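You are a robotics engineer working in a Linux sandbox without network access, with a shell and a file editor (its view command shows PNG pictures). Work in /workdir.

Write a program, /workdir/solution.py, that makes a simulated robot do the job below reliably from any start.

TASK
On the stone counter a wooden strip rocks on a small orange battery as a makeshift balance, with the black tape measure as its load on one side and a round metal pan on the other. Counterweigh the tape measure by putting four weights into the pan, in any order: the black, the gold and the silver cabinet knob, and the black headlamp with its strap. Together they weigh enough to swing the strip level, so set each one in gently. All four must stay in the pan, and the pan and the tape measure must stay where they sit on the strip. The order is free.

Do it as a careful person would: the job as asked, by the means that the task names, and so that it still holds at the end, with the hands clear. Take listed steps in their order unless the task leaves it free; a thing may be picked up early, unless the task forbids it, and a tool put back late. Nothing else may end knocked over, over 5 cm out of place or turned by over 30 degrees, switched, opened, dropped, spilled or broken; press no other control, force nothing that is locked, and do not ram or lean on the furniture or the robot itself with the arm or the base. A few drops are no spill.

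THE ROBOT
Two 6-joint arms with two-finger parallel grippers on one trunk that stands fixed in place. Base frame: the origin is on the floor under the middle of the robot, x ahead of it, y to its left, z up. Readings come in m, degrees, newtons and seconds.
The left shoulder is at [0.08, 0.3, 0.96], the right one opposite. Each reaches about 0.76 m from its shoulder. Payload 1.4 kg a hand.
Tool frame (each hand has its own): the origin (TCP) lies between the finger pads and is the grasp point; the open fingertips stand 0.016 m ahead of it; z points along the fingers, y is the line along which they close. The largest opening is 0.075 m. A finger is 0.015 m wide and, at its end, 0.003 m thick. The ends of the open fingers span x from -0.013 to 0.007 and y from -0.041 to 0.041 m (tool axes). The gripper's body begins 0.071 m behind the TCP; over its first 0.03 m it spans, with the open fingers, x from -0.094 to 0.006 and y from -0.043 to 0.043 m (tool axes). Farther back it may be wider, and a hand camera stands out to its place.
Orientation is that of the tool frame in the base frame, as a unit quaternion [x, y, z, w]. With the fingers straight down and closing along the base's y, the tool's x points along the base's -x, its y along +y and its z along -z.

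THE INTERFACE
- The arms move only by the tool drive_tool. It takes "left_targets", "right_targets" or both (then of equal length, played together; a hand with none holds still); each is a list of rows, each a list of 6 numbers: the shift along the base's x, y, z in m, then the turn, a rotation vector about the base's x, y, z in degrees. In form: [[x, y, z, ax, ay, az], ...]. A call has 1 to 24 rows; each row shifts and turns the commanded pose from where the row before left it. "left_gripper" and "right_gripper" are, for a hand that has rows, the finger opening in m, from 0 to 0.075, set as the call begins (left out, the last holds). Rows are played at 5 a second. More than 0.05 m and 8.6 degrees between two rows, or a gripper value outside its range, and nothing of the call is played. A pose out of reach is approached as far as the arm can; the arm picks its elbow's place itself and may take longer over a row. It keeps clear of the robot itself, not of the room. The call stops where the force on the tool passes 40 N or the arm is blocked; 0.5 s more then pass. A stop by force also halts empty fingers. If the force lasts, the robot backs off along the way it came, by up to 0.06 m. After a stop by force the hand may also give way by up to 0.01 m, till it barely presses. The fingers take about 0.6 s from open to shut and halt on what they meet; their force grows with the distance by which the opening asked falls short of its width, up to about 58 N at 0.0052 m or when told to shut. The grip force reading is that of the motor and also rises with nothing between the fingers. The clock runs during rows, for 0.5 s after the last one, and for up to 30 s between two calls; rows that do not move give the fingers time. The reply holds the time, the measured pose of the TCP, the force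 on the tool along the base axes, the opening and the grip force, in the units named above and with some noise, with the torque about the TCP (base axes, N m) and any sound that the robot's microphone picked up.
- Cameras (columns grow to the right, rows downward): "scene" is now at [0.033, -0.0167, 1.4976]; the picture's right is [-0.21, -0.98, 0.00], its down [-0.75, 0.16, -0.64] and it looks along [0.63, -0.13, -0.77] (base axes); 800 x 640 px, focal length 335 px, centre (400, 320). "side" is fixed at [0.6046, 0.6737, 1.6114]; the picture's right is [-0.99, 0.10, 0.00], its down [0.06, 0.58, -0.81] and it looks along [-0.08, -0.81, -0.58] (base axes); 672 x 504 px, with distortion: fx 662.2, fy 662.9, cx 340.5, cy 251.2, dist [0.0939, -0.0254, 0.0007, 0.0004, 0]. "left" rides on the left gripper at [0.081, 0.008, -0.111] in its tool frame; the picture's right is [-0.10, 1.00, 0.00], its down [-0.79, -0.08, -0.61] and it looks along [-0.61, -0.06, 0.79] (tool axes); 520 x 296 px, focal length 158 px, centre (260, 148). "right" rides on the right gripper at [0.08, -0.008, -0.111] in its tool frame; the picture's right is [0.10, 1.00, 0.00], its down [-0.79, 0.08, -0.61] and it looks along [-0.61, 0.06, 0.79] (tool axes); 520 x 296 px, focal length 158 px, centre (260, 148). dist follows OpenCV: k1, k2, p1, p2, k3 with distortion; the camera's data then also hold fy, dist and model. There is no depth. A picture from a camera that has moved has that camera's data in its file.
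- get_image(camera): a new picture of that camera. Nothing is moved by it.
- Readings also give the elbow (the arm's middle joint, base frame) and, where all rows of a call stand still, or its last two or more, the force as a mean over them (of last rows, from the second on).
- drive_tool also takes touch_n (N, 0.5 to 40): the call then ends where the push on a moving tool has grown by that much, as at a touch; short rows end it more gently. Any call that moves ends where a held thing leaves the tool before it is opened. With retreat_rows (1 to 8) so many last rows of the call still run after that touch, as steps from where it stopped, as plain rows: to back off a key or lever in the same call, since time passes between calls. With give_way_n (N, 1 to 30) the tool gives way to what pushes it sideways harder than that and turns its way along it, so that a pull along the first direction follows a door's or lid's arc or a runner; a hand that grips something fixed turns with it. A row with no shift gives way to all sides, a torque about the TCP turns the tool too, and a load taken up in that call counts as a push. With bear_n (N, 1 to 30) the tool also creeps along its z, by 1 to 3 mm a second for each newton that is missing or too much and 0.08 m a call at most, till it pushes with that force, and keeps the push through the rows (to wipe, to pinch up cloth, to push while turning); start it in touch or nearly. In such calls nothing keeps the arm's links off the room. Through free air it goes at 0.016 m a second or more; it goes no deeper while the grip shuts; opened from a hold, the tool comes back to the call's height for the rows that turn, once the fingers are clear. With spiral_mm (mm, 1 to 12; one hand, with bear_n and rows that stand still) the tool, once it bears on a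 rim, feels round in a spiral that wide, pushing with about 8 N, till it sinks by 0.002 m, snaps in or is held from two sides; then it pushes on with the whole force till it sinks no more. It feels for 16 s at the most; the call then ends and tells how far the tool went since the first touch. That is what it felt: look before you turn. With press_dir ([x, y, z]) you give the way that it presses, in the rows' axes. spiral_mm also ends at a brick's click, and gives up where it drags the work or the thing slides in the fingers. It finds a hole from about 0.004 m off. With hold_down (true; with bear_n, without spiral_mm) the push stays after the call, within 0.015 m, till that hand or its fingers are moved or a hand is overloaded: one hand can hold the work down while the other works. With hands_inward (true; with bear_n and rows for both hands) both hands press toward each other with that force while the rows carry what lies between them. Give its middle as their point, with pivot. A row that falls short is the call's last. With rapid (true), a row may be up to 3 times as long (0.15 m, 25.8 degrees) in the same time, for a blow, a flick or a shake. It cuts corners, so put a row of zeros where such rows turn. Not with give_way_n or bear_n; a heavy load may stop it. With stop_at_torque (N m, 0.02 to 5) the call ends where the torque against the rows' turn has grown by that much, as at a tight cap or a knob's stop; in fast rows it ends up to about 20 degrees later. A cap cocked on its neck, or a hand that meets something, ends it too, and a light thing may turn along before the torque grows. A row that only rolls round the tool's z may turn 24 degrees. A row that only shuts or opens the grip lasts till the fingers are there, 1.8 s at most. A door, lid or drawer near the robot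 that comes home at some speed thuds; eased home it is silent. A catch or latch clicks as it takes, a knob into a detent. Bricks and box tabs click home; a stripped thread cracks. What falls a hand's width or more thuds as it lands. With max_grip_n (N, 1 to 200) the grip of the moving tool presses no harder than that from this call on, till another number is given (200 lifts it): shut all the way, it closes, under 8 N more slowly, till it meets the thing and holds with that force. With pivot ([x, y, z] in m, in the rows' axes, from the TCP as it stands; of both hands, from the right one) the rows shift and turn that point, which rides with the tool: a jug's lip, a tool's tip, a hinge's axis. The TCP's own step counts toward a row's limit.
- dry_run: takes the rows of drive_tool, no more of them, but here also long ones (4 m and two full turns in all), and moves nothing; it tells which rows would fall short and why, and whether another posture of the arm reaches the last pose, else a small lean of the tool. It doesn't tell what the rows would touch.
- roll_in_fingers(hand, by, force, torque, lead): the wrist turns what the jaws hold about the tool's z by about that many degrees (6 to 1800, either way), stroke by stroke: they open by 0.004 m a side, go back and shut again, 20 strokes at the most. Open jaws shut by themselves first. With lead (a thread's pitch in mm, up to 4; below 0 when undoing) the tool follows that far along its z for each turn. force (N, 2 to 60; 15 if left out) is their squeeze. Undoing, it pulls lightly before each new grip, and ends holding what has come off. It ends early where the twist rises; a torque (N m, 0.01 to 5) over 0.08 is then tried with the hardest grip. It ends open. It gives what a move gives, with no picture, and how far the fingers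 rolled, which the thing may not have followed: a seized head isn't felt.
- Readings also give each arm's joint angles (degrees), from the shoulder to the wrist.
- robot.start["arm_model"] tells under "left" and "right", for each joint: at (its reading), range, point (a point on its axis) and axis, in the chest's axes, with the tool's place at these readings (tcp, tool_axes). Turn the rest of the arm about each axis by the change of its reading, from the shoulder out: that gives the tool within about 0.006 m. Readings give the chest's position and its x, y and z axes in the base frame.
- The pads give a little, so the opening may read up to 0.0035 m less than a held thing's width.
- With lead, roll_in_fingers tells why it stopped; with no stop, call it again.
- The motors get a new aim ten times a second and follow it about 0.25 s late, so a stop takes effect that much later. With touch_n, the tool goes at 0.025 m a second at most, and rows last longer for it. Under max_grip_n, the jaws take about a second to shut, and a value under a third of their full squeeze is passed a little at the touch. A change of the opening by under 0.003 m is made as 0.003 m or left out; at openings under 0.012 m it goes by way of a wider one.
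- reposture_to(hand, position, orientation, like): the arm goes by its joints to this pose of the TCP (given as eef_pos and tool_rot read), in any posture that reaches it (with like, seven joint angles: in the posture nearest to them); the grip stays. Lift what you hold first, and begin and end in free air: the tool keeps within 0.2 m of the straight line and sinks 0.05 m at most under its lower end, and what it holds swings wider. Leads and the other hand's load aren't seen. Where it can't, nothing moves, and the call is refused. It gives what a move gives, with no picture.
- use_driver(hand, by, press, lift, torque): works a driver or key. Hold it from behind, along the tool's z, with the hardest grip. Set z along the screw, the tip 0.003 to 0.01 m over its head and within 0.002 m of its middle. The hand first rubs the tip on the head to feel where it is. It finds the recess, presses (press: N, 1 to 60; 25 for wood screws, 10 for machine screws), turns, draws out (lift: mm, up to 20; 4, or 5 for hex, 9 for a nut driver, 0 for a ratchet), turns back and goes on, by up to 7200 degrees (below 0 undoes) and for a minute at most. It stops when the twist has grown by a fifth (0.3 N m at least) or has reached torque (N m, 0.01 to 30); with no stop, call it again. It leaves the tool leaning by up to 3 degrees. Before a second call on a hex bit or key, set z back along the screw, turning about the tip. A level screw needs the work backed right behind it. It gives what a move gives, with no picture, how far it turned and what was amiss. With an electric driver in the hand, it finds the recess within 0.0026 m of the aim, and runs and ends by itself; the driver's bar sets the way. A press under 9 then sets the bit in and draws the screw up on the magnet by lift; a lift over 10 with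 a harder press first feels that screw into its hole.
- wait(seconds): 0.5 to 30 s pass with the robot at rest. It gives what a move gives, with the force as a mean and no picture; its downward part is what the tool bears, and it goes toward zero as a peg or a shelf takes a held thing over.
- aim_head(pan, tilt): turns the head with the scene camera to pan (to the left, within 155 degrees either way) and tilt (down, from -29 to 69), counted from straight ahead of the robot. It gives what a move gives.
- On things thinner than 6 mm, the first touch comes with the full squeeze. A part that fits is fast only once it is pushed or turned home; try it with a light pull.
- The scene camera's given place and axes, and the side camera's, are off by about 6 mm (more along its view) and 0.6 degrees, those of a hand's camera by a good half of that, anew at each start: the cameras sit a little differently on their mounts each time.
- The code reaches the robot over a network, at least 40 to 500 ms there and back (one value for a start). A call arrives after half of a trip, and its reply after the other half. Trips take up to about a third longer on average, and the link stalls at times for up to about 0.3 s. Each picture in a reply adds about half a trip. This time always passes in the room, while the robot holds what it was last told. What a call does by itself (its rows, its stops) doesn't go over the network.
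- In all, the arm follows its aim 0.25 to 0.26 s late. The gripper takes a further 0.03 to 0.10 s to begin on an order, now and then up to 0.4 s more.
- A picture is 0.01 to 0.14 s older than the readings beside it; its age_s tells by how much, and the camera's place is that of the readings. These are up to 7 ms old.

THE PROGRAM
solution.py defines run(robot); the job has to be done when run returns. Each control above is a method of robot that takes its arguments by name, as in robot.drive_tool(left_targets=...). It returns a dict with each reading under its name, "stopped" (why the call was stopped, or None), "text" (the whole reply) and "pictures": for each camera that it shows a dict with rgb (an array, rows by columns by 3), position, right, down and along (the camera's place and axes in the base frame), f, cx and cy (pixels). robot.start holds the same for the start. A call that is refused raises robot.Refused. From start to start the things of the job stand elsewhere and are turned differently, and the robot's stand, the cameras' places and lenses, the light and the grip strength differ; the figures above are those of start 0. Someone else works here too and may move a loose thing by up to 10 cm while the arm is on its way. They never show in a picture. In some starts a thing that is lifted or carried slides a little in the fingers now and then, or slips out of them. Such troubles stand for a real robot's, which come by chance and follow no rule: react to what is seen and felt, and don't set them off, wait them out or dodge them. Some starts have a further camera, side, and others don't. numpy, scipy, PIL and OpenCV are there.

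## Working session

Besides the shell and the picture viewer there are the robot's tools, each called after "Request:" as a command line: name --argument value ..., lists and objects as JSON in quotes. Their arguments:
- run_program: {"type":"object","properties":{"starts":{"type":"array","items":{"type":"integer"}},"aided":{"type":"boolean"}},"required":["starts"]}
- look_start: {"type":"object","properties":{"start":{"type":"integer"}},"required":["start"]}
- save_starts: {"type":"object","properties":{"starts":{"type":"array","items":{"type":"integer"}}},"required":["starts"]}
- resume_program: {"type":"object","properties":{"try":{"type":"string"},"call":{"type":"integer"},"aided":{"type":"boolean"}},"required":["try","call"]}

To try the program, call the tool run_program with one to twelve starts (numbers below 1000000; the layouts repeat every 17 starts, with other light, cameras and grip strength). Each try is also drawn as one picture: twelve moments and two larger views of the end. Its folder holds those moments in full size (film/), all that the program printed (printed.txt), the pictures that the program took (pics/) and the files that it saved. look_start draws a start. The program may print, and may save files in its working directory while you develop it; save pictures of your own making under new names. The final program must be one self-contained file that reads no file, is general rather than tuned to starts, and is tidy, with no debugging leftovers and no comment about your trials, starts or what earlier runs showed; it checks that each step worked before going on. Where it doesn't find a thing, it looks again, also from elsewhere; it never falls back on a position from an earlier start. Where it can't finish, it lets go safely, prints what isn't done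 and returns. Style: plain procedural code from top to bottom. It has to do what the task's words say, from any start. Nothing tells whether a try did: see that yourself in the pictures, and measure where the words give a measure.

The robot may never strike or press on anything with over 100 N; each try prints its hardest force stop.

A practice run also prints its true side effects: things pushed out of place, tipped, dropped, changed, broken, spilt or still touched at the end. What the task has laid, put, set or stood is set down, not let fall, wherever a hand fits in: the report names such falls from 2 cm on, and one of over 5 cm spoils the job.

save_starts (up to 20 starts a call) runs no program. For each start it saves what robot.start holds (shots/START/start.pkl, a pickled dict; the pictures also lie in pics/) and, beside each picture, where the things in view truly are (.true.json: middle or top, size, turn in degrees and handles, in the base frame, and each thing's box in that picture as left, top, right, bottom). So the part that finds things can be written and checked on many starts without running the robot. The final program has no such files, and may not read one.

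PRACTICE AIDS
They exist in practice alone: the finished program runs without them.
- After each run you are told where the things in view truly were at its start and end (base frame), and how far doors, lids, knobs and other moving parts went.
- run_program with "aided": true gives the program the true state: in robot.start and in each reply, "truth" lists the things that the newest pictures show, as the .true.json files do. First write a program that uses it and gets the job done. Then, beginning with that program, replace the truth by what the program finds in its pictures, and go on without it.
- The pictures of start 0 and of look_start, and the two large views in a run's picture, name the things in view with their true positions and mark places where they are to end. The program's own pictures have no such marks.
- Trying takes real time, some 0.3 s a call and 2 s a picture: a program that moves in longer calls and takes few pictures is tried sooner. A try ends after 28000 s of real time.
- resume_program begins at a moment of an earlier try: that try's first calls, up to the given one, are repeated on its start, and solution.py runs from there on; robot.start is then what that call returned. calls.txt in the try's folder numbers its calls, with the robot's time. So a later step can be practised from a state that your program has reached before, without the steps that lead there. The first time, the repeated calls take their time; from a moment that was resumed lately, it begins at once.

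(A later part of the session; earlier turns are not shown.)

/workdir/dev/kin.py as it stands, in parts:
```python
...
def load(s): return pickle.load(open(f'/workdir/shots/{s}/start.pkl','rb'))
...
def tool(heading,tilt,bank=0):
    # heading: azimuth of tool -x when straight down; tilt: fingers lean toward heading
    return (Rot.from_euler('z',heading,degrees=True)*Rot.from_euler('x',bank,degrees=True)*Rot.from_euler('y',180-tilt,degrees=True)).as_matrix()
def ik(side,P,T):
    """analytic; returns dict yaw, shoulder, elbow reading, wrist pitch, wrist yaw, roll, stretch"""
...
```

View /workdir/v/a.png

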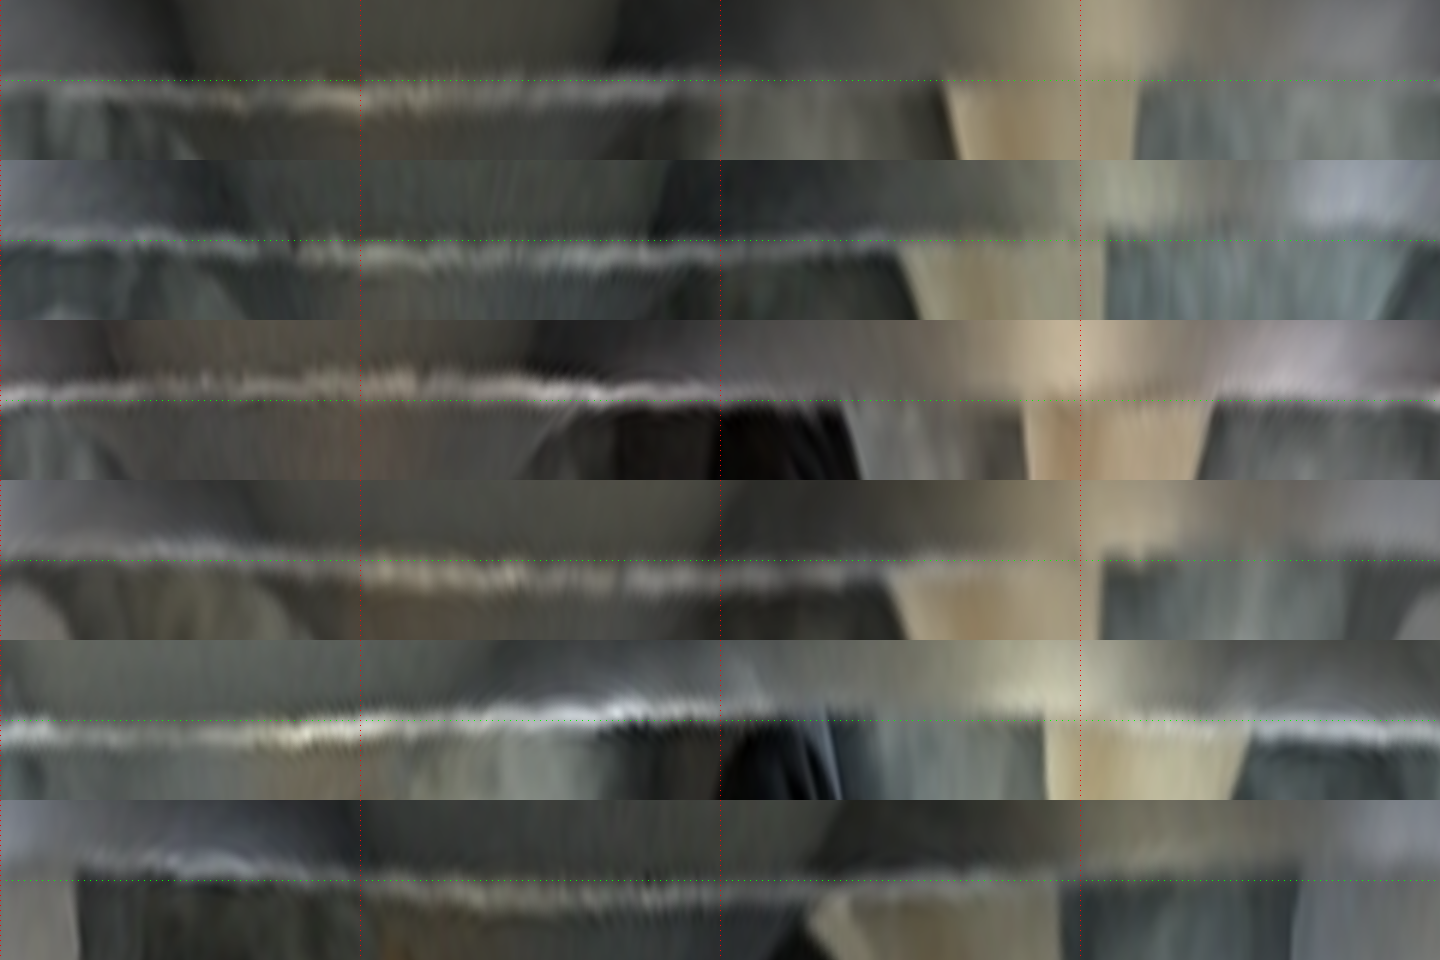

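```bash
cd /workdir; ls; ls dev; cat dev/kin.py; cat dev/common.py; cat dev/loc.py
```

```text
dev
pics
runs
shots
solution.py
start0
v
c0.pkl
common.py
data.py
fit.py
kin.py
loc.py
mounts.pkl
ov.py
t1.py
t2.py
t3.py
t4.py
t5.py
t6.py
t7.py
t8.py
t9.py
import numpy as np, pickle
from scipy.spatial.transform import Rotation as Rot
def load(s): return pickle.load(open(f'/workdir/shots/{s}/start.pkl','rb'))
def fk(m,q,chest=np.array([0,0,0.96]),links=False):
    R=np.eye(3);t=np.zeros(3);pts=[];ax=[]
    for i in range(7):
        a=np.array(m['axis'][i]);p=np.array(m['point'][i])
        pts.append(R@p+t+chest);ax.append(R@a)
        if np.linalg.norm(a)<.5: continue
        Ri=Rot.from_rotvec(a/np.linalg.norm(a)*np.radians(q[i]-m['at'][i])).as_matrix()
        t=t+R@(p-Ri@p);R=R@Ri
    P=R@np.array(m['tcp'])+t+chest; T=R@np.array(m['tool_axes']).T
    return (P,T,np.array(pts),np.array(ax)) if links else (P,T)
def tool(heading,tilt,bank=0):
    # heading: azimuth of tool -x when straight down; tilt: fingers lean toward heading
    return (Rot.from_euler('z',heading,degrees=True)*Rot.from_euler('x',bank,degrees=True)*Rot.from_euler('y',180-tilt,degrees=True)).as_matrix()
def ik(side,P,T):
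    """analytic; returns dict yaw, shoulder, elbow reading, wrist pitch, wrist yaw, roll, stretch"""
    b=np.array([0.06,0.3 if side=='left' else -0.3,0.96])
    z=T[:,2];x=T[:,0]
    W=P-0.044*x-0.1662*z   # J5 point
    d=W-b;yaw=np.arctan2(d[1],d[0]);er=np.array([np.cos(yaw),np.sin(yaw),0]);et=np.array([-np.sin(yaw),np.cos(yaw),0])
    zr,zt,zz=z@er,z@et,z[2]
    j5=np.arcsin(zt);pit=np.arctan2(-zz,zr) # down angle of wrist link
    u=np.cos(pit)*er-np.sin(pit)*np.array([0,0,1.])
    V=W-0.074*u-b-0.02*er;r=V@er;h=V[2];D=np.hypot(r,h)
    a,c=0.2640,0.2522
    x0=np.cross(et,u);y0=np.cross(z,x0)
    roll=np.arctan2(x@y0,x@x0)
    cb=np.clip((D*D-a*a-c*c)/(2*a*c),-1,1);bend=np.arccos(cb)
    up=np.arctan2(h,r)+np.arctan2(c*np.sin(bend),a+c*np.cos(bend))
    sh=90-np.degrees(up);el=np.degrees(bend)+13.8
    return dict(yaw=np.degrees(yaw),sh=sh,el=el,wp=np.degrees(pit)+90-sh-el,wy=np.degrees(j5),roll=np.degrees(roll),D=D)
if __name__=='__main__':
    d=load(0);m=d['arm_model']['left']
    q=[20,50,0,50,10,70,40]
    P,T=fk(m,q);print(P,ik('left',P,T))
    for r in [0.5,0.55,0.58,0.62,0.65,0.68,0.71,0.75]:
      for z in [0.98]:
        out=[]
        for h in [0,20,40,60,80,100,110,120,130,140]:
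            best=None
            for t in sorted(range(-80,81),key=abs):
                k=ik('left',np.array([0.06+r,0.3,z]),tool(h,t))
                if k['D']<0.513 and abs(k['roll'])<116 and abs(k['wp'])<86 and abs(k['wy'])<86: best=t;break
            out.append(f'{h}:{best}')
        print(r,z,' '.join(out))
import numpy as np, pickle, time
from scipy.spatial.transform import Rotation as Rot
LOG=[]
def tool(heading,tilt,bank=0):
    return (Rot.from_euler('z',heading,degrees=True)*Rot.from_euler('x',bank,degrees=True)*Rot.from_euler('y',180-tilt,degrees=True)).as_matrix()
S={}
def keep(tag,r):
    S.update({k:v for k,v in r.items() if k!='pictures'})
    LOG.append((tag,dict(r)))
    return r
def pose(h): return np.array(S[h+'_eef_pos']),Rot.from_quat(S[h+'_tool_rot']).as_matrix()
def go(robot,h,P,R,step=0.03,turn=6,grip=None,**kw):
    p,r=pose(h);d=np.array(P)-p;w=Rot.from_matrix(R@r.T).as_rotvec(degrees=True)
    n=int(max(1,np.ceil(np.linalg.norm(d)/step),np.ceil(np.linalg.norm(w)/turn)))
    rows=[list(map(float,np.r_[d,w]/n))]*n
    if grip is not None: kw[h+'_gripper']=grip
    while rows:
        r=keep('go',robot.drive_tool(**{h+'_targets':rows[:24]},**kw));rows=rows[24:]
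    p,rr=pose(h)
    print(h,'t',S['t'],'err mm',np.round((p-P)*1000,1),'deg',np.round(Rot.from_matrix(rr@R.T).as_rotvec(degrees=True),1),'F',S[h+'_ft_force'],'w',S[h+'_gripper_width'],'stop',r['stopped'],list(r.get('pictures') or []))
    return r
def snap(robot,c,tag=''):
    return keep('pic '+c+' '+tag,robot.get_image(camera=c))
def dump(): pickle.dump(LOG,open('log.pkl','wb'))
import numpy as np,cv2,pickle,time
from scipy.spatial.transform import Rotation as Rot
from scipy.optimize import least_squares
TOP=0.915
def camera(pic):
    R=Rot.from_matrix(np.array([pic['right'],pic['down'],pic['along']]).T).as_matrix()
    K=np.array([[pic['f'],0,pic['cx']-.5],[0,pic['f'],pic['cy']-.5],[0,0,1.]])
    return dict(R=R,p=np.array(pic['position'],float),K=K,rgb=pic['rgb'])
def project(c,X):
    q=(np.asarray(X,float)-c['p'])@c['R']@c['K'].T
    return q[...,:2]/np.maximum(q[...,2:],1e-3)
def on_plane(c,uv,z=TOP):
    uv=np.asarray(uv,float)
    d=np.concatenate([uv,np.ones(uv.shape[:-1]+(1,))],-1)@np.linalg.inv(c['K']).T@c['R'].T
    return c['p']+d*((z-c['p'][2])/np.minimum(d[...,2:],-1e-4))
def plane_h(c,z=TOP):
    return c['K']@c['R'].T@np.c_[[1,0,0],[0,1,0],np.array([0,0,z])-c['p']]
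def shifted(c,v):
    return dict(c,p=c['p']+v[:3],R=Rot.from_rotvec(v[3:6]).as_matrix()@c['R'])
def warp(im,H,shape,k=3):
    S=np.array([[1/k,0,.5/k-.5],[0,1/k,.5/k-.5],[0,0,1]])
    big=cv2.warpPerspective(im,H@S,(shape[1]*k,shape[0]*k),flags=cv2.INTER_LINEAR|cv2.WARP_INVERSE_MAP,borderMode=cv2.BORDER_REPLICATE)
    return cv2.resize(big,shape[::-1],interpolation=cv2.INTER_AREA)
def grey(c): return np.log(c['rgb'].astype(np.float32).mean(2)+12)
def flatten(im,m,s):
    m=m.astype(np.float32);b=lambda a,s:cv2.GaussianBlur(a*m,(0,0),s)/(cv2.GaussianBlur(m,(0,0),s)+1e-4)
    d=b(im,.7)-b(im,s)
    return d/np.sqrt(b(d*d,2*s)+2e-4)*m
def cover(c,solids,grow=2):
    m=np.zeros(c['rgb'].shape[:2],np.uint8)
    for X in solids:
        X=X[((X-c['p'])@c['R'][:,2])>0.005]
        if len(X)>2: cv2.fillConvexPoly(m,cv2.convexHull(np.clip(project(c,X),-3000,3000).astype(np.int32)),1)
    return cv2.dilate(m,np.ones((2*grow+1,)*2,np.uint8))>0
def locate(c,head,solids,own,bounds,dbg=None,reach=(22,8,4,3)):
    start=c;shape=c['rgb'].shape[:2];g=grey(c);G=grey(head)
    grid=np.dstack(np.meshgrid(np.arange(shape[1]),np.arange(shape[0])))
    hid=cover(head,solids,1).astype(np.float32);v=np.zeros(6)
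    for r in reach:
        H=plane_h(head)@np.linalg.inv(plane_h(c));X=on_plane(c,grid)
        m=(X[...,0]>bounds[0])&(X[...,0]<bounds[1])&(X[...,1]>bounds[2])&(X[...,1]<bounds[3])
        mine=m&~own&~cover(c,solids,2);both=mine&(warp(hid,H,shape,1)<.1)
        A=flatten(warp(G,H,shape),both,6)
        soft=warp(warp(g,np.linalg.inv(H),G.shape,2),H,shape,1) if r<10 else g
        B=flatten(soft,mine if r<10 else ~own,6)
        B=cv2.copyMakeBorder(B,r,r,r,r,0)
        w,h=(24,12) if r>10 else (14,8)
        P,U,Wt=[],[],[]
        for y in range(h,shape[0]-h,6):
            for x in range(w,shape[1]-w,12):
                if both[y-h:y+h+1,x-w:x+w+1].mean()<.6 or not both[y,x]: continue
                s=cv2.matchTemplate(B[y-h:y+h+2*r+1,x-w:x+w+2*r+1],A[y-h:y+h+1,x-w:x+w+1],cv2.TM_CCOEFF_NORMED)
                _,top,_,(i,j)=cv2.minMaxLoc(s)
                if top<.45 or not(0<i<2*r and 0<j<2*r): continue
                gr=np.array([s[j,i+1]-s[j,i-1],s[j+1,i]-s[j-1,i]])/2
                xy=(s[j+1,i+1]+s[j-1,i-1]-s[j+1,i-1]-s[j-1,i+1])/4
                Hs=-np.array([[s[j,i+1]+s[j,i-1]-2*top,xy],[xy,s[j+1,i]+s[j-1,i]-2*top]])
                e,V=np.linalg.eigh(Hs)
                if e[0]<=1e-4: continue
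                d=np.clip(np.linalg.solve(Hs,gr),-1,1)
                P.append(X[y,x]);U.append([x+i-r+d[0],y+j-r+d[1]]);Wt.append((V*np.sqrt(np.minimum(e/(1.05-top),.6))).T)
        if len(P)<8: return c,0,v
        P,U,Wt=np.array(P),np.array(U),np.array(Wt)
        res=lambda v:np.einsum('nij,nj->ni',Wt,project(shifted(start,v),P)-U)
        prior=1/np.array([.012]*3+[.07]*3)
        for s in ([12,6,3,1.5,.8] if r>10 else [2,1,.5,.5]):
            for _ in range(2):
                e=res(v);J=np.stack([(res(v+d)-e)/1e-5 for d in np.eye(6)*1e-5],-1)
                wt=1/(1+(e*e).sum(1)/s**2)**2
                N=np.einsum('n,nia,nib->ab',wt,J,J)+np.diag(prior**2)
                v=v-np.linalg.solve(N,np.einsum('n,nia,ni->a',wt,J,e)+prior**2*v)
        c=shifted(start,v);good=np.linalg.norm(res(v),axis=1)<.6
    if dbg is not None: dbg.update(A=A,B=B[r:-r,r:-r],U=U,good=good,sd=np.sqrt(np.diag(np.linalg.inv(N))))
    return c,int(good.sum()),v
```

```bash
cd /workdir; cat dev/fit.py; cat dev/data.py; cat dev/ov.py; cat dev/t7.py
```

```text
from loc import *
from scipy.spatial import ConvexHull
def ring(r,z,n=24,at=(0,0)):
    a=np.arange(n)*2*np.pi/n
    return np.c_[at[0]+r*np.cos(a),at[1]+r*np.sin(a),np.full(n,z)]
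def lathe(*profile,n=24): return np.vstack([ring(r,z,n) for r,z in profile])
def block(lo,hi,bevel=0):
    lo,hi=np.array(lo),np.array(hi);s=np.array(np.meshgrid([-1,1],[-1,1],[-1,1])).reshape(3,-1).T
    return np.vstack([(lo+hi)/2+s*((hi-lo)/2-bevel*(1-e)) for e in np.eye(3)])
def shape(parts,creases=()):
    return dict(parts=parts,creases=creases,planes=[np.unique(ConvexHull(p).equations.round(6),axis=0) for p in parts])
def frame(p=(0,0,0),R=np.eye(3)):
    T=np.eye(4);T[:3,:3]=R;T[:3,3]=p;return T
def apply(T,X): return np.asarray(X,float)@T[:3,:3].T+T[:3,3]
def nudge(T,v): return frame(T[:3,3]+v[:3],Rot.from_rotvec(v[3:]).as_matrix()@T[:3,:3])
def behind(eye,X,body,T):
    inv=np.linalg.inv(T);eye,X=apply(inv,eye),apply(inv,X);out=np.zeros(len(X),bool)
    for pl in body['planes']:
        b=(X-eye)@pl[:,:3].T+1e-12;t=-(pl[:,:3]@eye+pl[:,3]+4e-4)/b
        out|=np.where(b<0,t,0).max(1).clip(0)<np.where(b>0,t,1).min(1).clip(None,1)
    return out
def outline(c,body,T,step=2.):
    loops=[]
    for P in body['parts']:
        P=apply(T,P);loops.append(P[cv2.convexHull(project(c,P).astype(np.float32),returnPoints=False).ravel()])
    hulls=[project(c,P).astype(np.float32) for P in loops]
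    X,N=[],[]
    for k,P in enumerate(loops+[apply(T,P) for P in body['creases']]):
        P=np.vstack([P,P[:1]]);uv=project(c,P);d=np.diff(uv,axis=0);ln=np.linalg.norm(d,axis=1)+1e-9
        cum=np.r_[0,np.cumsum(ln)];s=np.arange(step/2,cum[-1],max(step,cum[-1]/150));i=np.searchsorted(cum,s)-1
        Q=P[i]+(P[i+1]-P[i])*((s-cum[i])/ln[i])[:,None];n=d[i,::-1]*[1,-1]/ln[i,None]
        if k<len(loops): ok=np.array([all(cv2.pointPolygonTest(h,tuple(u),True)<-.1 for j,h in enumerate(hulls) if j!=k) for u in project(c,Q)],bool)
        else: ok=~behind(c['p'],Q,body,T)&np.array([max(cv2.pointPolygonTest(h,tuple(u),True) for h in hulls)>1 for u in project(c,Q)],bool)
        X.append(Q[ok]);N.append(n[ok])
    return np.vstack(X),np.vstack(N)
def edges(c,blur):
    if blur not in c.setdefault('edges',{}):
        im=cv2.resize(c['rgb'].astype(np.float32),None,fx=2,fy=2,interpolation=cv2.INTER_CUBIC)
        im=cv2.GaussianBlur(im,(0,0),2*blur);g=im.mean(2,keepdims=True);im=np.dstack([g,1.2*(im-g)])
        gx,gy=cv2.Sobel(im,-1,1,0)/4,cv2.Sobel(im,-1,0,1)/4
        G=np.dstack([(gx*gx).sum(2),2*(gx*gy).sum(2),(gy*gy).sum(2)])
        c['edges'][blur]=G*(blur+.7)**2/(cv2.GaussianBlur(g,(0,0),12)[...,None]*.5+40)**2
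    return c['edges'][blur]
def strength(c,uv,N,blur):
    G=cv2.remap(edges(c,blur),(uv*2+.5).astype(np.float32),None,cv2.INTER_LINEAR)
    across=(G*np.c_[N[:,0]**2,N[:,0]*N[:,1],N[:,1]**2].astype(np.float32)).sum(-1).clip(0)
    along=(G[...,0]+G[...,2]-across).clip(0)
    a,b=np.sqrt(across),np.sqrt(along)
    return (a-b)/(a+b+.15)
def show(c,X,k=4,pad=12,col=(0,255,0),size=None,gam=.6):
    uv=project(c,X);lo=np.floor(uv.min(0)-pad).astype(int);hi=np.ceil(uv.max(0)+pad).astype(int)
    if size: 
        m=(hi-lo).max();mid=(lo+hi)/2;lo=mid-m/2;k=size/m;wh=(size,size)
    else: wh=tuple(((hi-lo)*k).astype(int))
    im=cv2.warpAffine(np.ascontiguousarray(c['rgb'][:,:,::-1]),np.array([[k,0,-lo[0]*k],[0,k,-lo[1]*k]],float),wh,flags=cv2.INTER_CUBIC)
    im=(255*(im/255.)**gam).astype(np.uint8)
    for u in (uv-lo)*k: cv2.circle(im,tuple((u*16).astype(int)),14,col,-1,cv2.LINE_AA,4)
    return im
def settle(views,T,spread,blurs=(2,2,1,1,.5,.5,.5),pull=.004,count=600):
    """views: (camera, X, N); spread: 6 x k matrix or 6 sigmas"""
    spread=np.asarray(spread,float)
    B=np.diag(spread)[:,spread>0] if spread.ndim==1 else spread
    rng=np.random.default_rng(0);k=B.shape[1];mean,cov=np.zeros(k),np.eye(k)
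    lin=[]
    for c,X,N in views:
        uv=project(c,X);arm=X-T[:3,3]
        J=np.stack([(project(c,X+.1*(b[:3]+np.cross(b[3:],arm)))-uv)/.1 for b in B.T])
        lin.append((c,uv,J.reshape(k,-1),N))
    total=max(1,sum(len(v[3]) for v in lin))
    for blur in blurs:
        u=np.vstack([mean,rng.multivariate_normal(mean,cov,count)])
        s=sum(strength(c,uv+(u@J).reshape(len(u),-1,2),N,blur).sum(1) for c,uv,J,N in lin if len(N))/total
        best=np.argsort(pull*(u*u).sum(1)-s)[:count//25]
        mean=u[best[:count//60]].mean(0);d=u[best]-mean;cov=1.6*d.T@d/len(d)+1e-5*np.eye(k)
    return nudge(T,B@mean),s[best[0]]
def fit(cams,body,T,spread,rounds=2,**kw):
    spread=np.asarray(spread,float)
    for i in range(rounds):
        T,s=settle([(c,*seen(c,body,T)) for c in cams],T,spread*(1 if i==0 else .3),**(kw if i==0 else dict(blurs=(1,.5,.5,.5,.5),pull=.001)))
    return T,s
def seen(c,body,T):
    X,N=outline(c,body,T);uv=project(c,X);h,w=c['rgb'].shape[:2]
    ok=(uv>2).all(1)&(uv<[w-3,h-3]).all(1)
    for b,Tb in c.get('screens',()): ok&=~behind(c['p'],X,b,Tb)
    return X[ok],N[ok]
def knob(p=[.0145,.016,.0025,.007,.0115,.006,.009,.023,.026]):
    return shape([lathe((p[0]-.002,0),(p[1],p[2]),(p[1],p[3]),(p[5],p[4])),lathe((p[5],p[4]-.001),(p[5],p[7])),lathe((p[5],p[7]),(p[6],p[8]))])
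def pan(p=[.052,.058,.046]):
    return shape([lathe((p[0],0),(p[1],p[2]),n=48)],[ring(p[1],p[2],48)])
def lamp(p=[-.013,.0015,.029,.0005,0,.025,.018,.036,-.022,.022,.034,.003,.039,.013]):
    a=np.arange(24)*np.pi/12;r=p[2]+p[3]*-np.cos(2*a)+p[4]*np.sin(2*a)
    top=np.c_[p[0]+r*np.cos(a),p[1]+r*np.sin(a),0*a+p[5]]
    lens=np.vstack([ring(p[13],x,12)[:,::-1]+[0,(p[8]+p[9])/2,p[10]/2] for x in (p[7]-.002,p[12])])
    return shape([np.vstack([top,top*[1,1,0]]),block([p[6],p[8],0],[p[7],p[9],p[10]],p[11]),lens],[top])
def turn(deg,axis='z'): return Rot.from_euler(axis,deg,degrees=True).as_matrix()
import pickle,glob,json,kin
def scenes():
    out=[]
    for s in range(17,29):
        L=pickle.load(open(f'../runs/003_start{s}/log.pkl','rb'))
        r=[r for t,r in L if t.startswith('pic scene')][0]
        out.append((s,r['pictures']['scene'],r['truth'],L))
    for s in range(17):
        d=kin.load(s);out.append((s,d['pictures']['scene'],json.load(open(f'../shots/{s}/pics/000_scene.true.json'))['things'],None))
    return out
import numpy as np,cv2,pickle
from scipy.spatial.transform import Rotation as Rot
def proj(p,X):
    R=np.array([p['right'],p['down'],p['along']]);c=(np.asarray(X,float)-p['position'])@R.T
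    x=c[...,0]/c[...,2];y=c[...,1]/c[...,2]
    if 'dist' in p:
        k1,k2,p1,p2,k3=p['dist'];r=x*x+y*y;g=1+k1*r+k2*r*r+k3*r**3
        x,y=x*g+2*p1*x*y+p2*(r+2*x*x),y*g+p1*(r+2*y*y)+2*p2*x*y
    uv=np.stack([p['f']*x+p['cx'],p.get('fy',p['f'])*y+p['cy']],-1)
    uv[c[...,2]<0.01]=np.nan
    return uv
def circ(r,z,n=48,c=(0,0)):
    a=np.linspace(0,2*np.pi,n+1);return np.stack([c[0]+r*np.cos(a),c[1]+r*np.sin(a),0*a+z],1)
def box(s):
    x,y,z=np.array(s)/2
    q=lambda z:np.array([[x,y,z],[-x,y,z],[-x,-y,z],[x,-y,z],[x,y,z]])
    return [q(z),q(-z)]+[np.array([q(z)[i],q(-z)[i]]) for i in range(4)]
def wires(T):
    out=[]
    for t in T:
        R=Rot.from_euler('z',t['yaw'],degrees=True).as_matrix()
        if t['name'] in('drain pan','tape measure','marked trim strip'): R=Rot.from_euler('x',4.1*(t['tilt']>2),degrees=True).as_matrix()@R
        if t['name']=='drain pan': L=[circ(.055,.023),circ(.055,-.023)]
        elif t['name']=='cabinet knob': L=[circ(.016,-.007),circ(.008,.013)]
        else: L=box(t['size'])
        out+=[l@R.T+t['centre'] for l in L]
    return out
def draw(p,W,k=3,col=(0,255,0),im=None,gam=.75):
    if im is None:
        im=cv2.resize(p['rgb'][:,:,::-1],None,fx=k,fy=k,interpolation=cv2.INTER_CUBIC);im=(255*(im/255.)**gam).astype(np.uint8)
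    for l in W:
        uv=proj(p,l)*k-.5
        for a,b in zip(uv[:-1],uv[1:]):
            if np.isfinite(a).all() and np.isfinite(b).all() and abs(a).max()<9e3 and abs(b).max()<9e3: cv2.line(im,tuple((a*16).astype(int)),tuple((b*16).astype(int)),col,1,cv2.LINE_AA,4)
    return im
def virt(c,target,half,n=600,gam=.55):
    """virtual upright camera aimed at target; returns image and cam; half = half width in m at target"""
    target=np.array(target,float);d=target-c['p'];D=np.linalg.norm(d);z=d/D;x=np.cross(z,[0,0,1]);x/=np.linalg.norm(x);y=np.cross(z,x)
    K=np.array([[n/2*D/half,0,n/2-.5],[0,n/2*D/half,n/2-.5],[0,0,1]]);R=np.c_[x,y,z]
    H=c['K']@c['R'].T@R@np.linalg.inv(K)
    im=cv2.warpPerspective(np.ascontiguousarray(c['rgb'][:,:,::-1]),H,(n,n),flags=cv2.INTER_CUBIC|cv2.WARP_INVERSE_MAP)
    im=(255*(im/255.)**gam).astype(np.uint8)
    return im,dict(position=c['p'],right=x,down=y,along=z,f=K[0,0],cx=n/2,cy=n/2)
from fit import *
import kin
from scipy.ndimage import map_coordinates
from scipy.sparse import lil_matrix
NOM={'left':(np.array([.0805,.008,-.1115]),[-28.45,-31.4,91.73]),'right':(np.array([.0803,-.008,-.1102]),[-30.55,-27.72,81.07])}
data=[]
for s in range(17):
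    d=kin.load(s)
    for h in NOM:
        c=camera(d['pictures'][h]);data.append((len(data),dict(c,p=NOM[h][0],R=Rot.from_rotvec(NOM[h][1],degrees=True).as_matrix()),.075))
C=pickle.load(open('c0.pkl','rb'))
for i,w in ((9,.075),(10,.0304),(11,0.)): data.append((0,dict(data[0][1],rgb=C[i]['rgb']),w))
# outer edge of the underside (x,y,z), inner edge on the far side
O=np.array([[7,2,12],[7,8,-17],[7,14,-33],[7,19,-45],[7,23,-57],[7,24,-66]])/1e3
I=np.array([[5,0,13],[-3,0,11],[-21,0,-8],[-36,0,-28]])/1e3
def unpack(x): return x[:18].reshape(6,3),x[18:30].reshape(4,3),x[30:].reshape(-1,6)
def samples(O,I,w):
    X=[];D=[];S=[]
    for sg in (1,-1):
        for k,P in enumerate((O,I)):
            if k==1 and w<.02: continue
            P=(P+[0,w/2,0])*[1,sg,1]
            for a,b in zip(P[:-1],P[1:]):
                for t in (.1,.3,.5,.7,.9): X.append(a+t*(b-a));D.append(b-a);S.append(sg*(1 if k==0 else -1))
        a,b=(O[0]+[0,w/2,0])*[1,sg,1],(I[0]+[0,w/2,0])*[1,sg,1]
    return np.array(X),np.array(D),np.array(S)
x=np.r_[O.ravel(),I.ravel(),np.zeros(34*6)];x0=x.copy()
sig=np.r_[np.tile([.002,.01,.01],6),np.tile([.01,.0003,.01],4),np.tile([.003]*3+[.005]*3,34)]
for reach in (10,8,5,3,2,2):
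    O,I,V=unpack(x);obs=[]
    for k,c,w in data:
        cc=shifted(c,V[k]);X,D,S=samples(O,I,w);u=project(cc,X);t=project(cc,X+D*.01)-u;n=t[:,::-1]*[-1,1]*S[:,None];n/=np.linalg.norm(n,axis=1)[:,None]
        n*=np.sign(np.einsum('ij,ij->i',n,project(cc,X+np.c_[0*S,S*.001,0*S])-u))[:,None]
        g=cv2.GaussianBlur(c['rgb'].astype(np.float32).mean(2),(0,0),.6);ss=np.arange(-reach-1,reach+1.01,.25)
        pts=u[:,None]+ss[None,:,None]*n[:,None];pr=map_coordinates(g,[pts[...,1],pts[...,0]],order=3)
        gr=(pr[:,4:]-pr[:,:-4]);dark=np.r_['1',pr[:,:2],pr[:,:-6]];gr=gr*(dark<75);j=gr.argmax(1)
        obs.append((u+ss[j+2,None]*n,n,np.clip(gr.max(1)/25,0,1)))
    def res(x):
        O,I,V=unpack(x);r=[(x-x0)/sig]
        for (k,c,w),(u,n,wt) in zip(data,obs):
            e=np.einsum('ij,ij->i',project(shifted(c,V[k]),samples(O,I,w)[0])-u,n)*wt/.35
            r.append(np.sign(e)*np.sqrt(2*np.log1p(e*e/2)) if reach<6 else e/np.sqrt(np.sqrt(1+e*e)))
        return np.concatenate(r)
    r0=res(x);Sp=lil_matrix((len(r0),len(x)));Sp[np.arange(len(x)),np.arange(len(x))]=1;row=len(x)
    for (k,c,w),o in zip(data,obs): Sp[row:row+len(o[0]),:30]=1;Sp[row:row+len(o[0]),30+6*k:36+6*k]=1;row+=len(o[0])
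    s=least_squares(res,x,x_scale=sig,jac_sparsity=Sp,max_nfev=12);x=s.x;print(reach,np.median(abs(s.fun[len(x):]))*.35)
O,I,V=unpack(x);print(np.round(O*1e3,1),np.round(I*1e3,1))
print(np.round(V*[1e3,1e3,1e3,57,57,57],1)[:8]);print('mean',np.round(V.mean(0)*1e3,2),'sd',np.round(V.std(0)*1e3,2))
A=np.array([data[k][1]['R'].T@V[k,:3] for k in range(34)]);print('cam axes sd',A.std(0)*1e3)
ims=[cv2.resize(show(shifted(c,V[k]),samples(O,I,w)[0],3),(900,330)) for k,c,w in [data[i] for i in (1,4,21,34,35,36)]]
cv2.imwrite('../v/a.png',np.vstack([np.hstack(ims[i:i+2]) for i in (0,2,4)]));pickle.dump(V,open('mounts.pkl','wb'))
```

View /workdir/start0/pics/000_side.png

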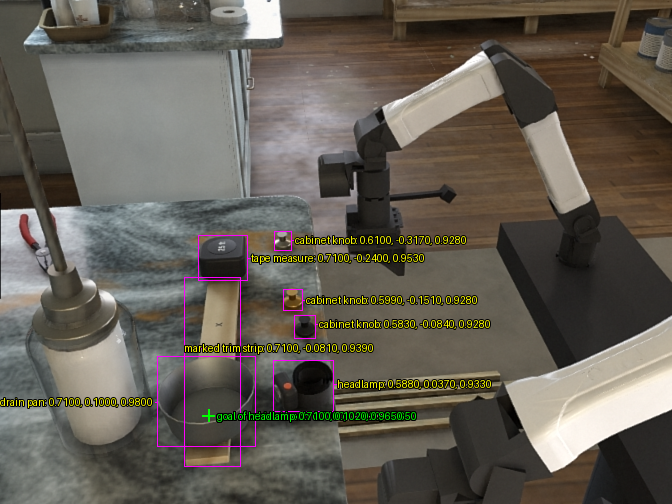

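```bash
cd /workdir; cat solution.py | tail -30; python3 -c "
import json
for s in range(17):
    T=json.load(open(f'shots/{s}/pics/000_scene.true.json'))['things']
    if s==0:
        for t in T: print({k:v for k,v in t.items() if k!='box'})
    print(s,' | '.join(f\"{t['name'][:9]} {t['centre'][0]:.3f},{t['centre'][1]:.3f}\"+(f\" y{t['yaw']:.0f}\" if 'head' in t['name'] else '') for t in T if any(k in t['name'] for k in ('knob','headlamp','pan'))))
"; ls runs runs/002_start0 runs/002_start0/film
```

```text
    S.update({k:v for k,v in r.items() if k!='pictures'})
    LOG.append((tag,dict(r)))
    return r
def pose(h): return np.array(S[h+'_eef_pos']),Rot.from_quat(S[h+'_tool_rot']).as_matrix()
def go(robot,h,P,R,step=0.03,turn=6,grip=None,**kw):
    p,r=pose(h);d=np.array(P)-p;w=Rot.from_matrix(R@r.T).as_rotvec(degrees=True)
    n=int(max(1,np.ceil(np.linalg.norm(d)/step),np.ceil(np.linalg.norm(w)/turn)))
    rows=[list(map(float,np.r_[d,w]/n))]*n
    if grip is not None: kw[h+'_gripper']=grip
    while rows:
        r=keep('go',robot.drive_tool(**{h+'_targets':rows[:24]},**kw));rows=rows[24:]
    p,rr=pose(h)
    print(h,'t',S['t'],'err mm',np.round((p-P)*1000,1),'deg',np.round(Rot.from_matrix(rr@R.T).as_rotvec(degrees=True),1),'F',S[h+'_ft_force'],'w',S[h+'_gripper_width'],'stop',r['stopped'],list(r.get('pictures') or []))
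    return r
def snap(robot,c,tag=''):
    return keep('pic '+c+' '+tag,robot.get_image(camera=c))
def dump(): pickle.dump(LOG,open('log.pkl','wb'))
def run(robot):
    keep('start',robot.start)
    try:
        for h,s in (('left',1),('right',-1)):
            p,R=pose(h)
            go(robot,h,[p[0]-.03,p[1],0.97],tool(0,0))
            go(robot,h,[0.29,s*0.48,0.99],tool(s*38,10))
        keep('head',robot.aim_head(pan=-3,tilt=30))
        snap(robot,'scene')
        go(robot,'left',[0.46,0.14,1.07],tool(-22,35));snap(robot,'left')
        go(robot,'left',[0.29,0.48,0.99],tool(38,10))
        go(robot,'right',[0.46,-0.2,1.07],tool(10,35));snap(robot,'right')
    finally: dump()
{'name': 'cabinet knob', 'centre': [0.583, -0.084, 0.928], 'size': [0.032, 0.032, 0.026], 'yaw': 121.0, 'tilt': 0, 'foot_top_z': [0.915, 0.941]}
{'name': 'drain pan', 'centre': [0.71, 0.1, 0.98], 'size': [0.116, 0.11, 0.046], 'yaw': -90.0, 'tilt': 4, 'foot_top_z': [0.954, 1.007]}
{'name': 'cabinet knob', 'centre': [0.599, -0.151, 0.928], 'size': [0.032, 0.032, 0.026], 'yaw': -164.0, 'tilt': 0, 'foot_top_z': [0.915, 0.941]}
{'name': 'cabinet knob', 'centre': [0.61, -0.317, 0.928], 'size': [0.032, 0.032, 0.026], 'yaw': -93.0, 'tilt': 0, 'foot_top_z': [0.915, 0.941]}
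{'name': 'headlamp', 'centre': [0.588, 0.037, 0.933], 'size': [0.066, 0.083, 0.036], 'yaw': 112.0, 'tilt': 0, 'foot_top_z': [0.915, 0.951]}
{'name': 'tape measure', 'centre': [0.71, -0.24, 0.953], 'size': [0.08, 0.076, 0.04], 'yaw': -90.0, 'tilt': 4, 'foot_top_z': [0.931, 0.976]}
{'name': 'nine volt battery', 'centre': [0.71, -0.08, 0.923], 'size': [0.048, 0.026, 0.017], 'yaw': 0.0, 'tilt': 0, 'foot_top_z': [0.915, 0.932]}
{'name': 'cap nut', 'centre': [0.781, 0.314, 0.919], 'size': [0.01, 0.01, 0.009], 'yaw': -90.0, 'tilt': 0, 'foot_top_z': [0.915, 0.924]}
{'name': 'marked trim strip', 'centre': [0.71, -0.081, 0.939], 'size': [0.5, 0.05, 0.012], 'yaw': -90.0, 'tilt': 4, 'foot_top_z': [0.915, 0.963]}
0 cabinet k 0.583,-0.084 | drain pan 0.710,0.100 | cabinet k 0.599,-0.151 | cabinet k 0.610,-0.317 | headlamp 0.588,0.037 y112
1 cabinet k 0.554,-0.011 | drain pan 0.660,0.150 | cabinet k 0.551,-0.161 | cabinet k 0.529,-0.237 | headlamp 0.557,0.060 y-90
2 cabinet k 0.541,0.031 | drain pan 0.660,0.200 | cabinet k 0.557,-0.032 | cabinet k 0.582,-0.136 | headlamp 0.554,0.128 y3
3 cabinet k 0.480,-0.076 | drain pan 0.610,0.150 | cabinet k 0.551,-0.110 | cabinet k 0.506,-0.186 | headlamp 0.513,0.033 y-179
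4 cabinet k 0.531,-0.039 | drain pan 0.610,0.150 | cabinet k 0.519,-0.146 | cabinet k 0.541,-0.215 | headlamp 0.507,0.060 y-90
5 cabinet k 0.583,-0.075 | drain pan 0.660,0.150 | cabinet k 0.542,-0.134 | cabinet k 0.568,-0.265 | headlamp 0.540,0.086 y-80
6 cabinet k 0.525,-0.059 | drain pan 0.660,0.150 | cabinet k 0.586,-0.080 | cabinet k 0.565,-0.274 | headlamp 0.586,0.030 y5
7 cabinet k 0.556,-0.008 | drain pan 0.660,0.150 | cabinet k 0.514,-0.123 | cabinet k 0.550,-0.180 | headlamp 0.557,0.060 y-90
8 cabinet k 0.570,-0.031 | drain pan 0.660,0.150 | cabinet k 0.549,-0.165 | cabinet k 0.567,-0.305 | headlamp 0.575,0.040 y82
9 cabinet k 0.572,-0.110 | drain pan 0.660,0.100 | cabinet k 0.574,-0.180 | cabinet k 0.554,-0.356 | headlamp 0.574,-0.015 y-15
10 cabinet k 0.521,0.011 | drain pan 0.660,0.200 | cabinet k 0.537,-0.084 | cabinet k 0.591,-0.193 | headlamp 0.534,0.128 y17
11 cabinet k 0.590,-0.097 | drain pan 0.660,0.100 | cabinet k 0.581,-0.174 | cabinet k 0.585,-0.354 | headlamp 0.538,0.031 y-37
12 cabinet k 0.634,-0.125 | drain pan 0.710,0.100 | cabinet k 0.634,-0.189 | cabinet k 0.599,-0.309 | headlamp 0.618,0.002 y-83
13 cabinet k 0.598,-0.085 | drain pan 0.660,0.100 | cabinet k 0.525,-0.191 | cabinet k 0.592,-0.280 | headlamp 0.542,-0.003 y-92
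14 cabinet k 0.500,-0.036 | drain pan 0.610,0.150 | cabinet k 0.552,-0.103 | cabinet k 0.547,-0.182 | headlamp 0.501,0.092 y6
15 cabinet k 0.572,-0.070 | drain pan 0.660,0.150 | cabinet k 0.529,-0.145 | cabinet k 0.593,-0.204 | headlamp 0.561,0.008 y-94
16 cabinet k 0.647,-0.146 | drain pan 0.710,0.100 | cabinet k 0.582,-0.212 | cabinet k 0.625,-0.324 | headlamp 0.612,-0.058 y-6
runs:
002_start0
003_start17
003_start18
003_start19
003_start20
003_start21
003_start22
003_start23
003_start24
003_start25
003_start26
003_start27
003_start28

runs/002_start0:
calls.txt
film
film.png
log.pkl
pics
printed.txt
solution.py

runs/002_start0/film:
00_0s.png
01_8s.png
02_13s.png
03_13s.png
04_19s.png
05_25s.png
06_30s.png
07_35s.png
08_41s.png
09_41s.png
10_46s.png
11_49s.png
```

```bash
cd /workdir/dev; cat > t10.py <<'E'
from kin import *
for z in (0.945,0.985):
  print('z',z)
  for r in [0.44,0.47,0.5,0.53,0.56,0.59,0.62,0.65,0.68]:
    out=[]
    for h in [0,20,30,40,50,60,70,80,90,100]:
        ok=[t for t in range(0,76) if (lambda k:k['D']<0.513 and abs(k['roll'])<116 and abs(k['wp'])<86 and abs(k['wy'])<86)(ik('left',np.array([0.06+r,0.3,z]),tool(h,t)))]
        out.append(f'{h}:{ok[0]}-{ok[-1]}' if ok else f'{h}:x')
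    print(r,' '.join(out))
E
python3 t10.py
python3 - <<'E'
import pickle,cv2,numpy as np
ims=[]
for s in (17,20):
    L=pickle.load(open(f'/workdir/runs/003_start{s}/log.pkl','rb'))
    P=[list(r['pictures'].values())[0] for t,r in L if t.startswith('pic')]
    a=P[0]['rgb'][:,:,::-1];b=np.vstack([P[1]['rgb'][::-1,::-1,::-1],P[2]['rgb'][::-1,::-1,::-1],np.zeros((48,520,3),np.uint8)])
    ims.append(np.hstack([a,b]))
cv2.imwrite('/workdir/v/a.png',np.vstack(ims))
d=pickle.load(open('/workdir/shots/0/start.pkl','rb'));print(d['arm_model']['left'])
E
```

```text
z 0.945
0.44 0:4-75 20:4-75 30:4-75 40:3-75 50:3-75 60:2-75 70:0-75 80:0-64 90:0-30 100:0-14
0.47 0:9-75 20:9-75 30:9-75 40:10-75 50:10-75 60:11-75 70:12-75 80:20-57 90:x 100:x
0.5 0:16-75 20:16-75 30:16-75 40:17-75 50:19-75 60:21-75 70:28-75 80:x 90:x 100:x
0.53 0:22-75 20:23-75 30:24-75 40:26-75 50:29-75 60:35-75 70:48-75 80:x 90:x 100:x
0.56 0:29-75 20:30-75 30:32-75 40:34-75 50:39-75 60:48-75 70:71-75 80:x 90:x 100:x
0.59 0:35-75 20:37-75 30:39-75 40:43-75 50:49-75 60:60-75 70:x 80:x 90:x 100:x
0.62 0:42-75 20:44-75 30:46-75 40:51-75 50:59-75 60:71-75 70:x 80:x 90:x 100:x
0.65 0:48-75 20:51-75 30:54-75 40:60-75 50:68-75 60:x 70:x 80:x 90:x 100:x
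0.68 0:56-75 20:58-75 30:62-75 40:69-75 50:x 60:x 70:x 80:x 90:x 100:x
z 0.985
0.44 0:10-75 20:10-75 30:10-75 40:11-75 50:11-75 60:13-75 70:17-75 80:x 90:x 100:x
0.47 0:14-75 20:15-75 30:15-75 40:16-75 50:18-75 60:22-75 70:30-75 80:x 90:x 100:x
0.5 0:21-75 20:21-75 30:22-75 40:24-75 50:26-75 60:31-75 70:44-75 80:x 90:x 100:x
0.53 0:27-75 20:28-75 30:29-75 40:32-75 50:36-75 60:44-75 70:62-75 80:x 90:x 100:x
0.56 0:33-75 20:35-75 30:37-75 40:40-75 50:45-75 60:56-75 70:x 80:x 90:x 100:x
0.59 0:39-75 20:41-75 30:44-75 40:48-75 50:55-75 60:66-75 70:x 80:x 90:x 100:x
0.62 0:46-75 20:48-75 30:51-75 40:56-75 50:63-75 60:75-75 70:x 80:x 90:x 100:x
0.65 0:52-75 20:55-75 30:58-75 40:64-75 50:72-75 60:x 70:x 80:x 90:x 100:x
0.68 0:59-75 20:62-75 30:66-75 40:73-75 50:x 60:x 70:x 80:x 90:x 100:x
{'at': [-0.26, 26.69, 0.0, 93.19, 60.21, 89.52, -0.32], 'range': [[-148.0, 173.0], [-88.0, 118.0], [0.0, 0.0], [2.0, 175.0], [-88.0, 88.0], [2.0, 178.0], [-118.0, 118.0]], 'point': [[0.06, 0.3, -0.0409], [0.08, 0.3001, 0.0], [0.08, 0.3001, 0.0], [0.1986, 0.3006, 0.2359], [0.4409, 0.3017, 0.1659], [0.4803, 0.3019, 0.0918], [0.4407, 0.3014, 0.0566]], 'axis': [[0.0, 0.0, -1.0], [-0.0045, 1.0, 0.0], [0.0, 0.0, 0.0], [-0.0045, 1.0, 0.0], [-0.0045, 1.0, 0.0], [1.0, 0.0045, -0.0014], [0.0013, 0.0084, 1.0]], 'slides': [False, False, False, False, False, False, False], 'tcp': [0.3966, 0.3003, -0.0744], 'tool_axes': [[-1.0, 0.0012, 0.0013], [0.0012, 1.0, -0.0084], [-0.0013, -0.0084, -1.0]]}
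```

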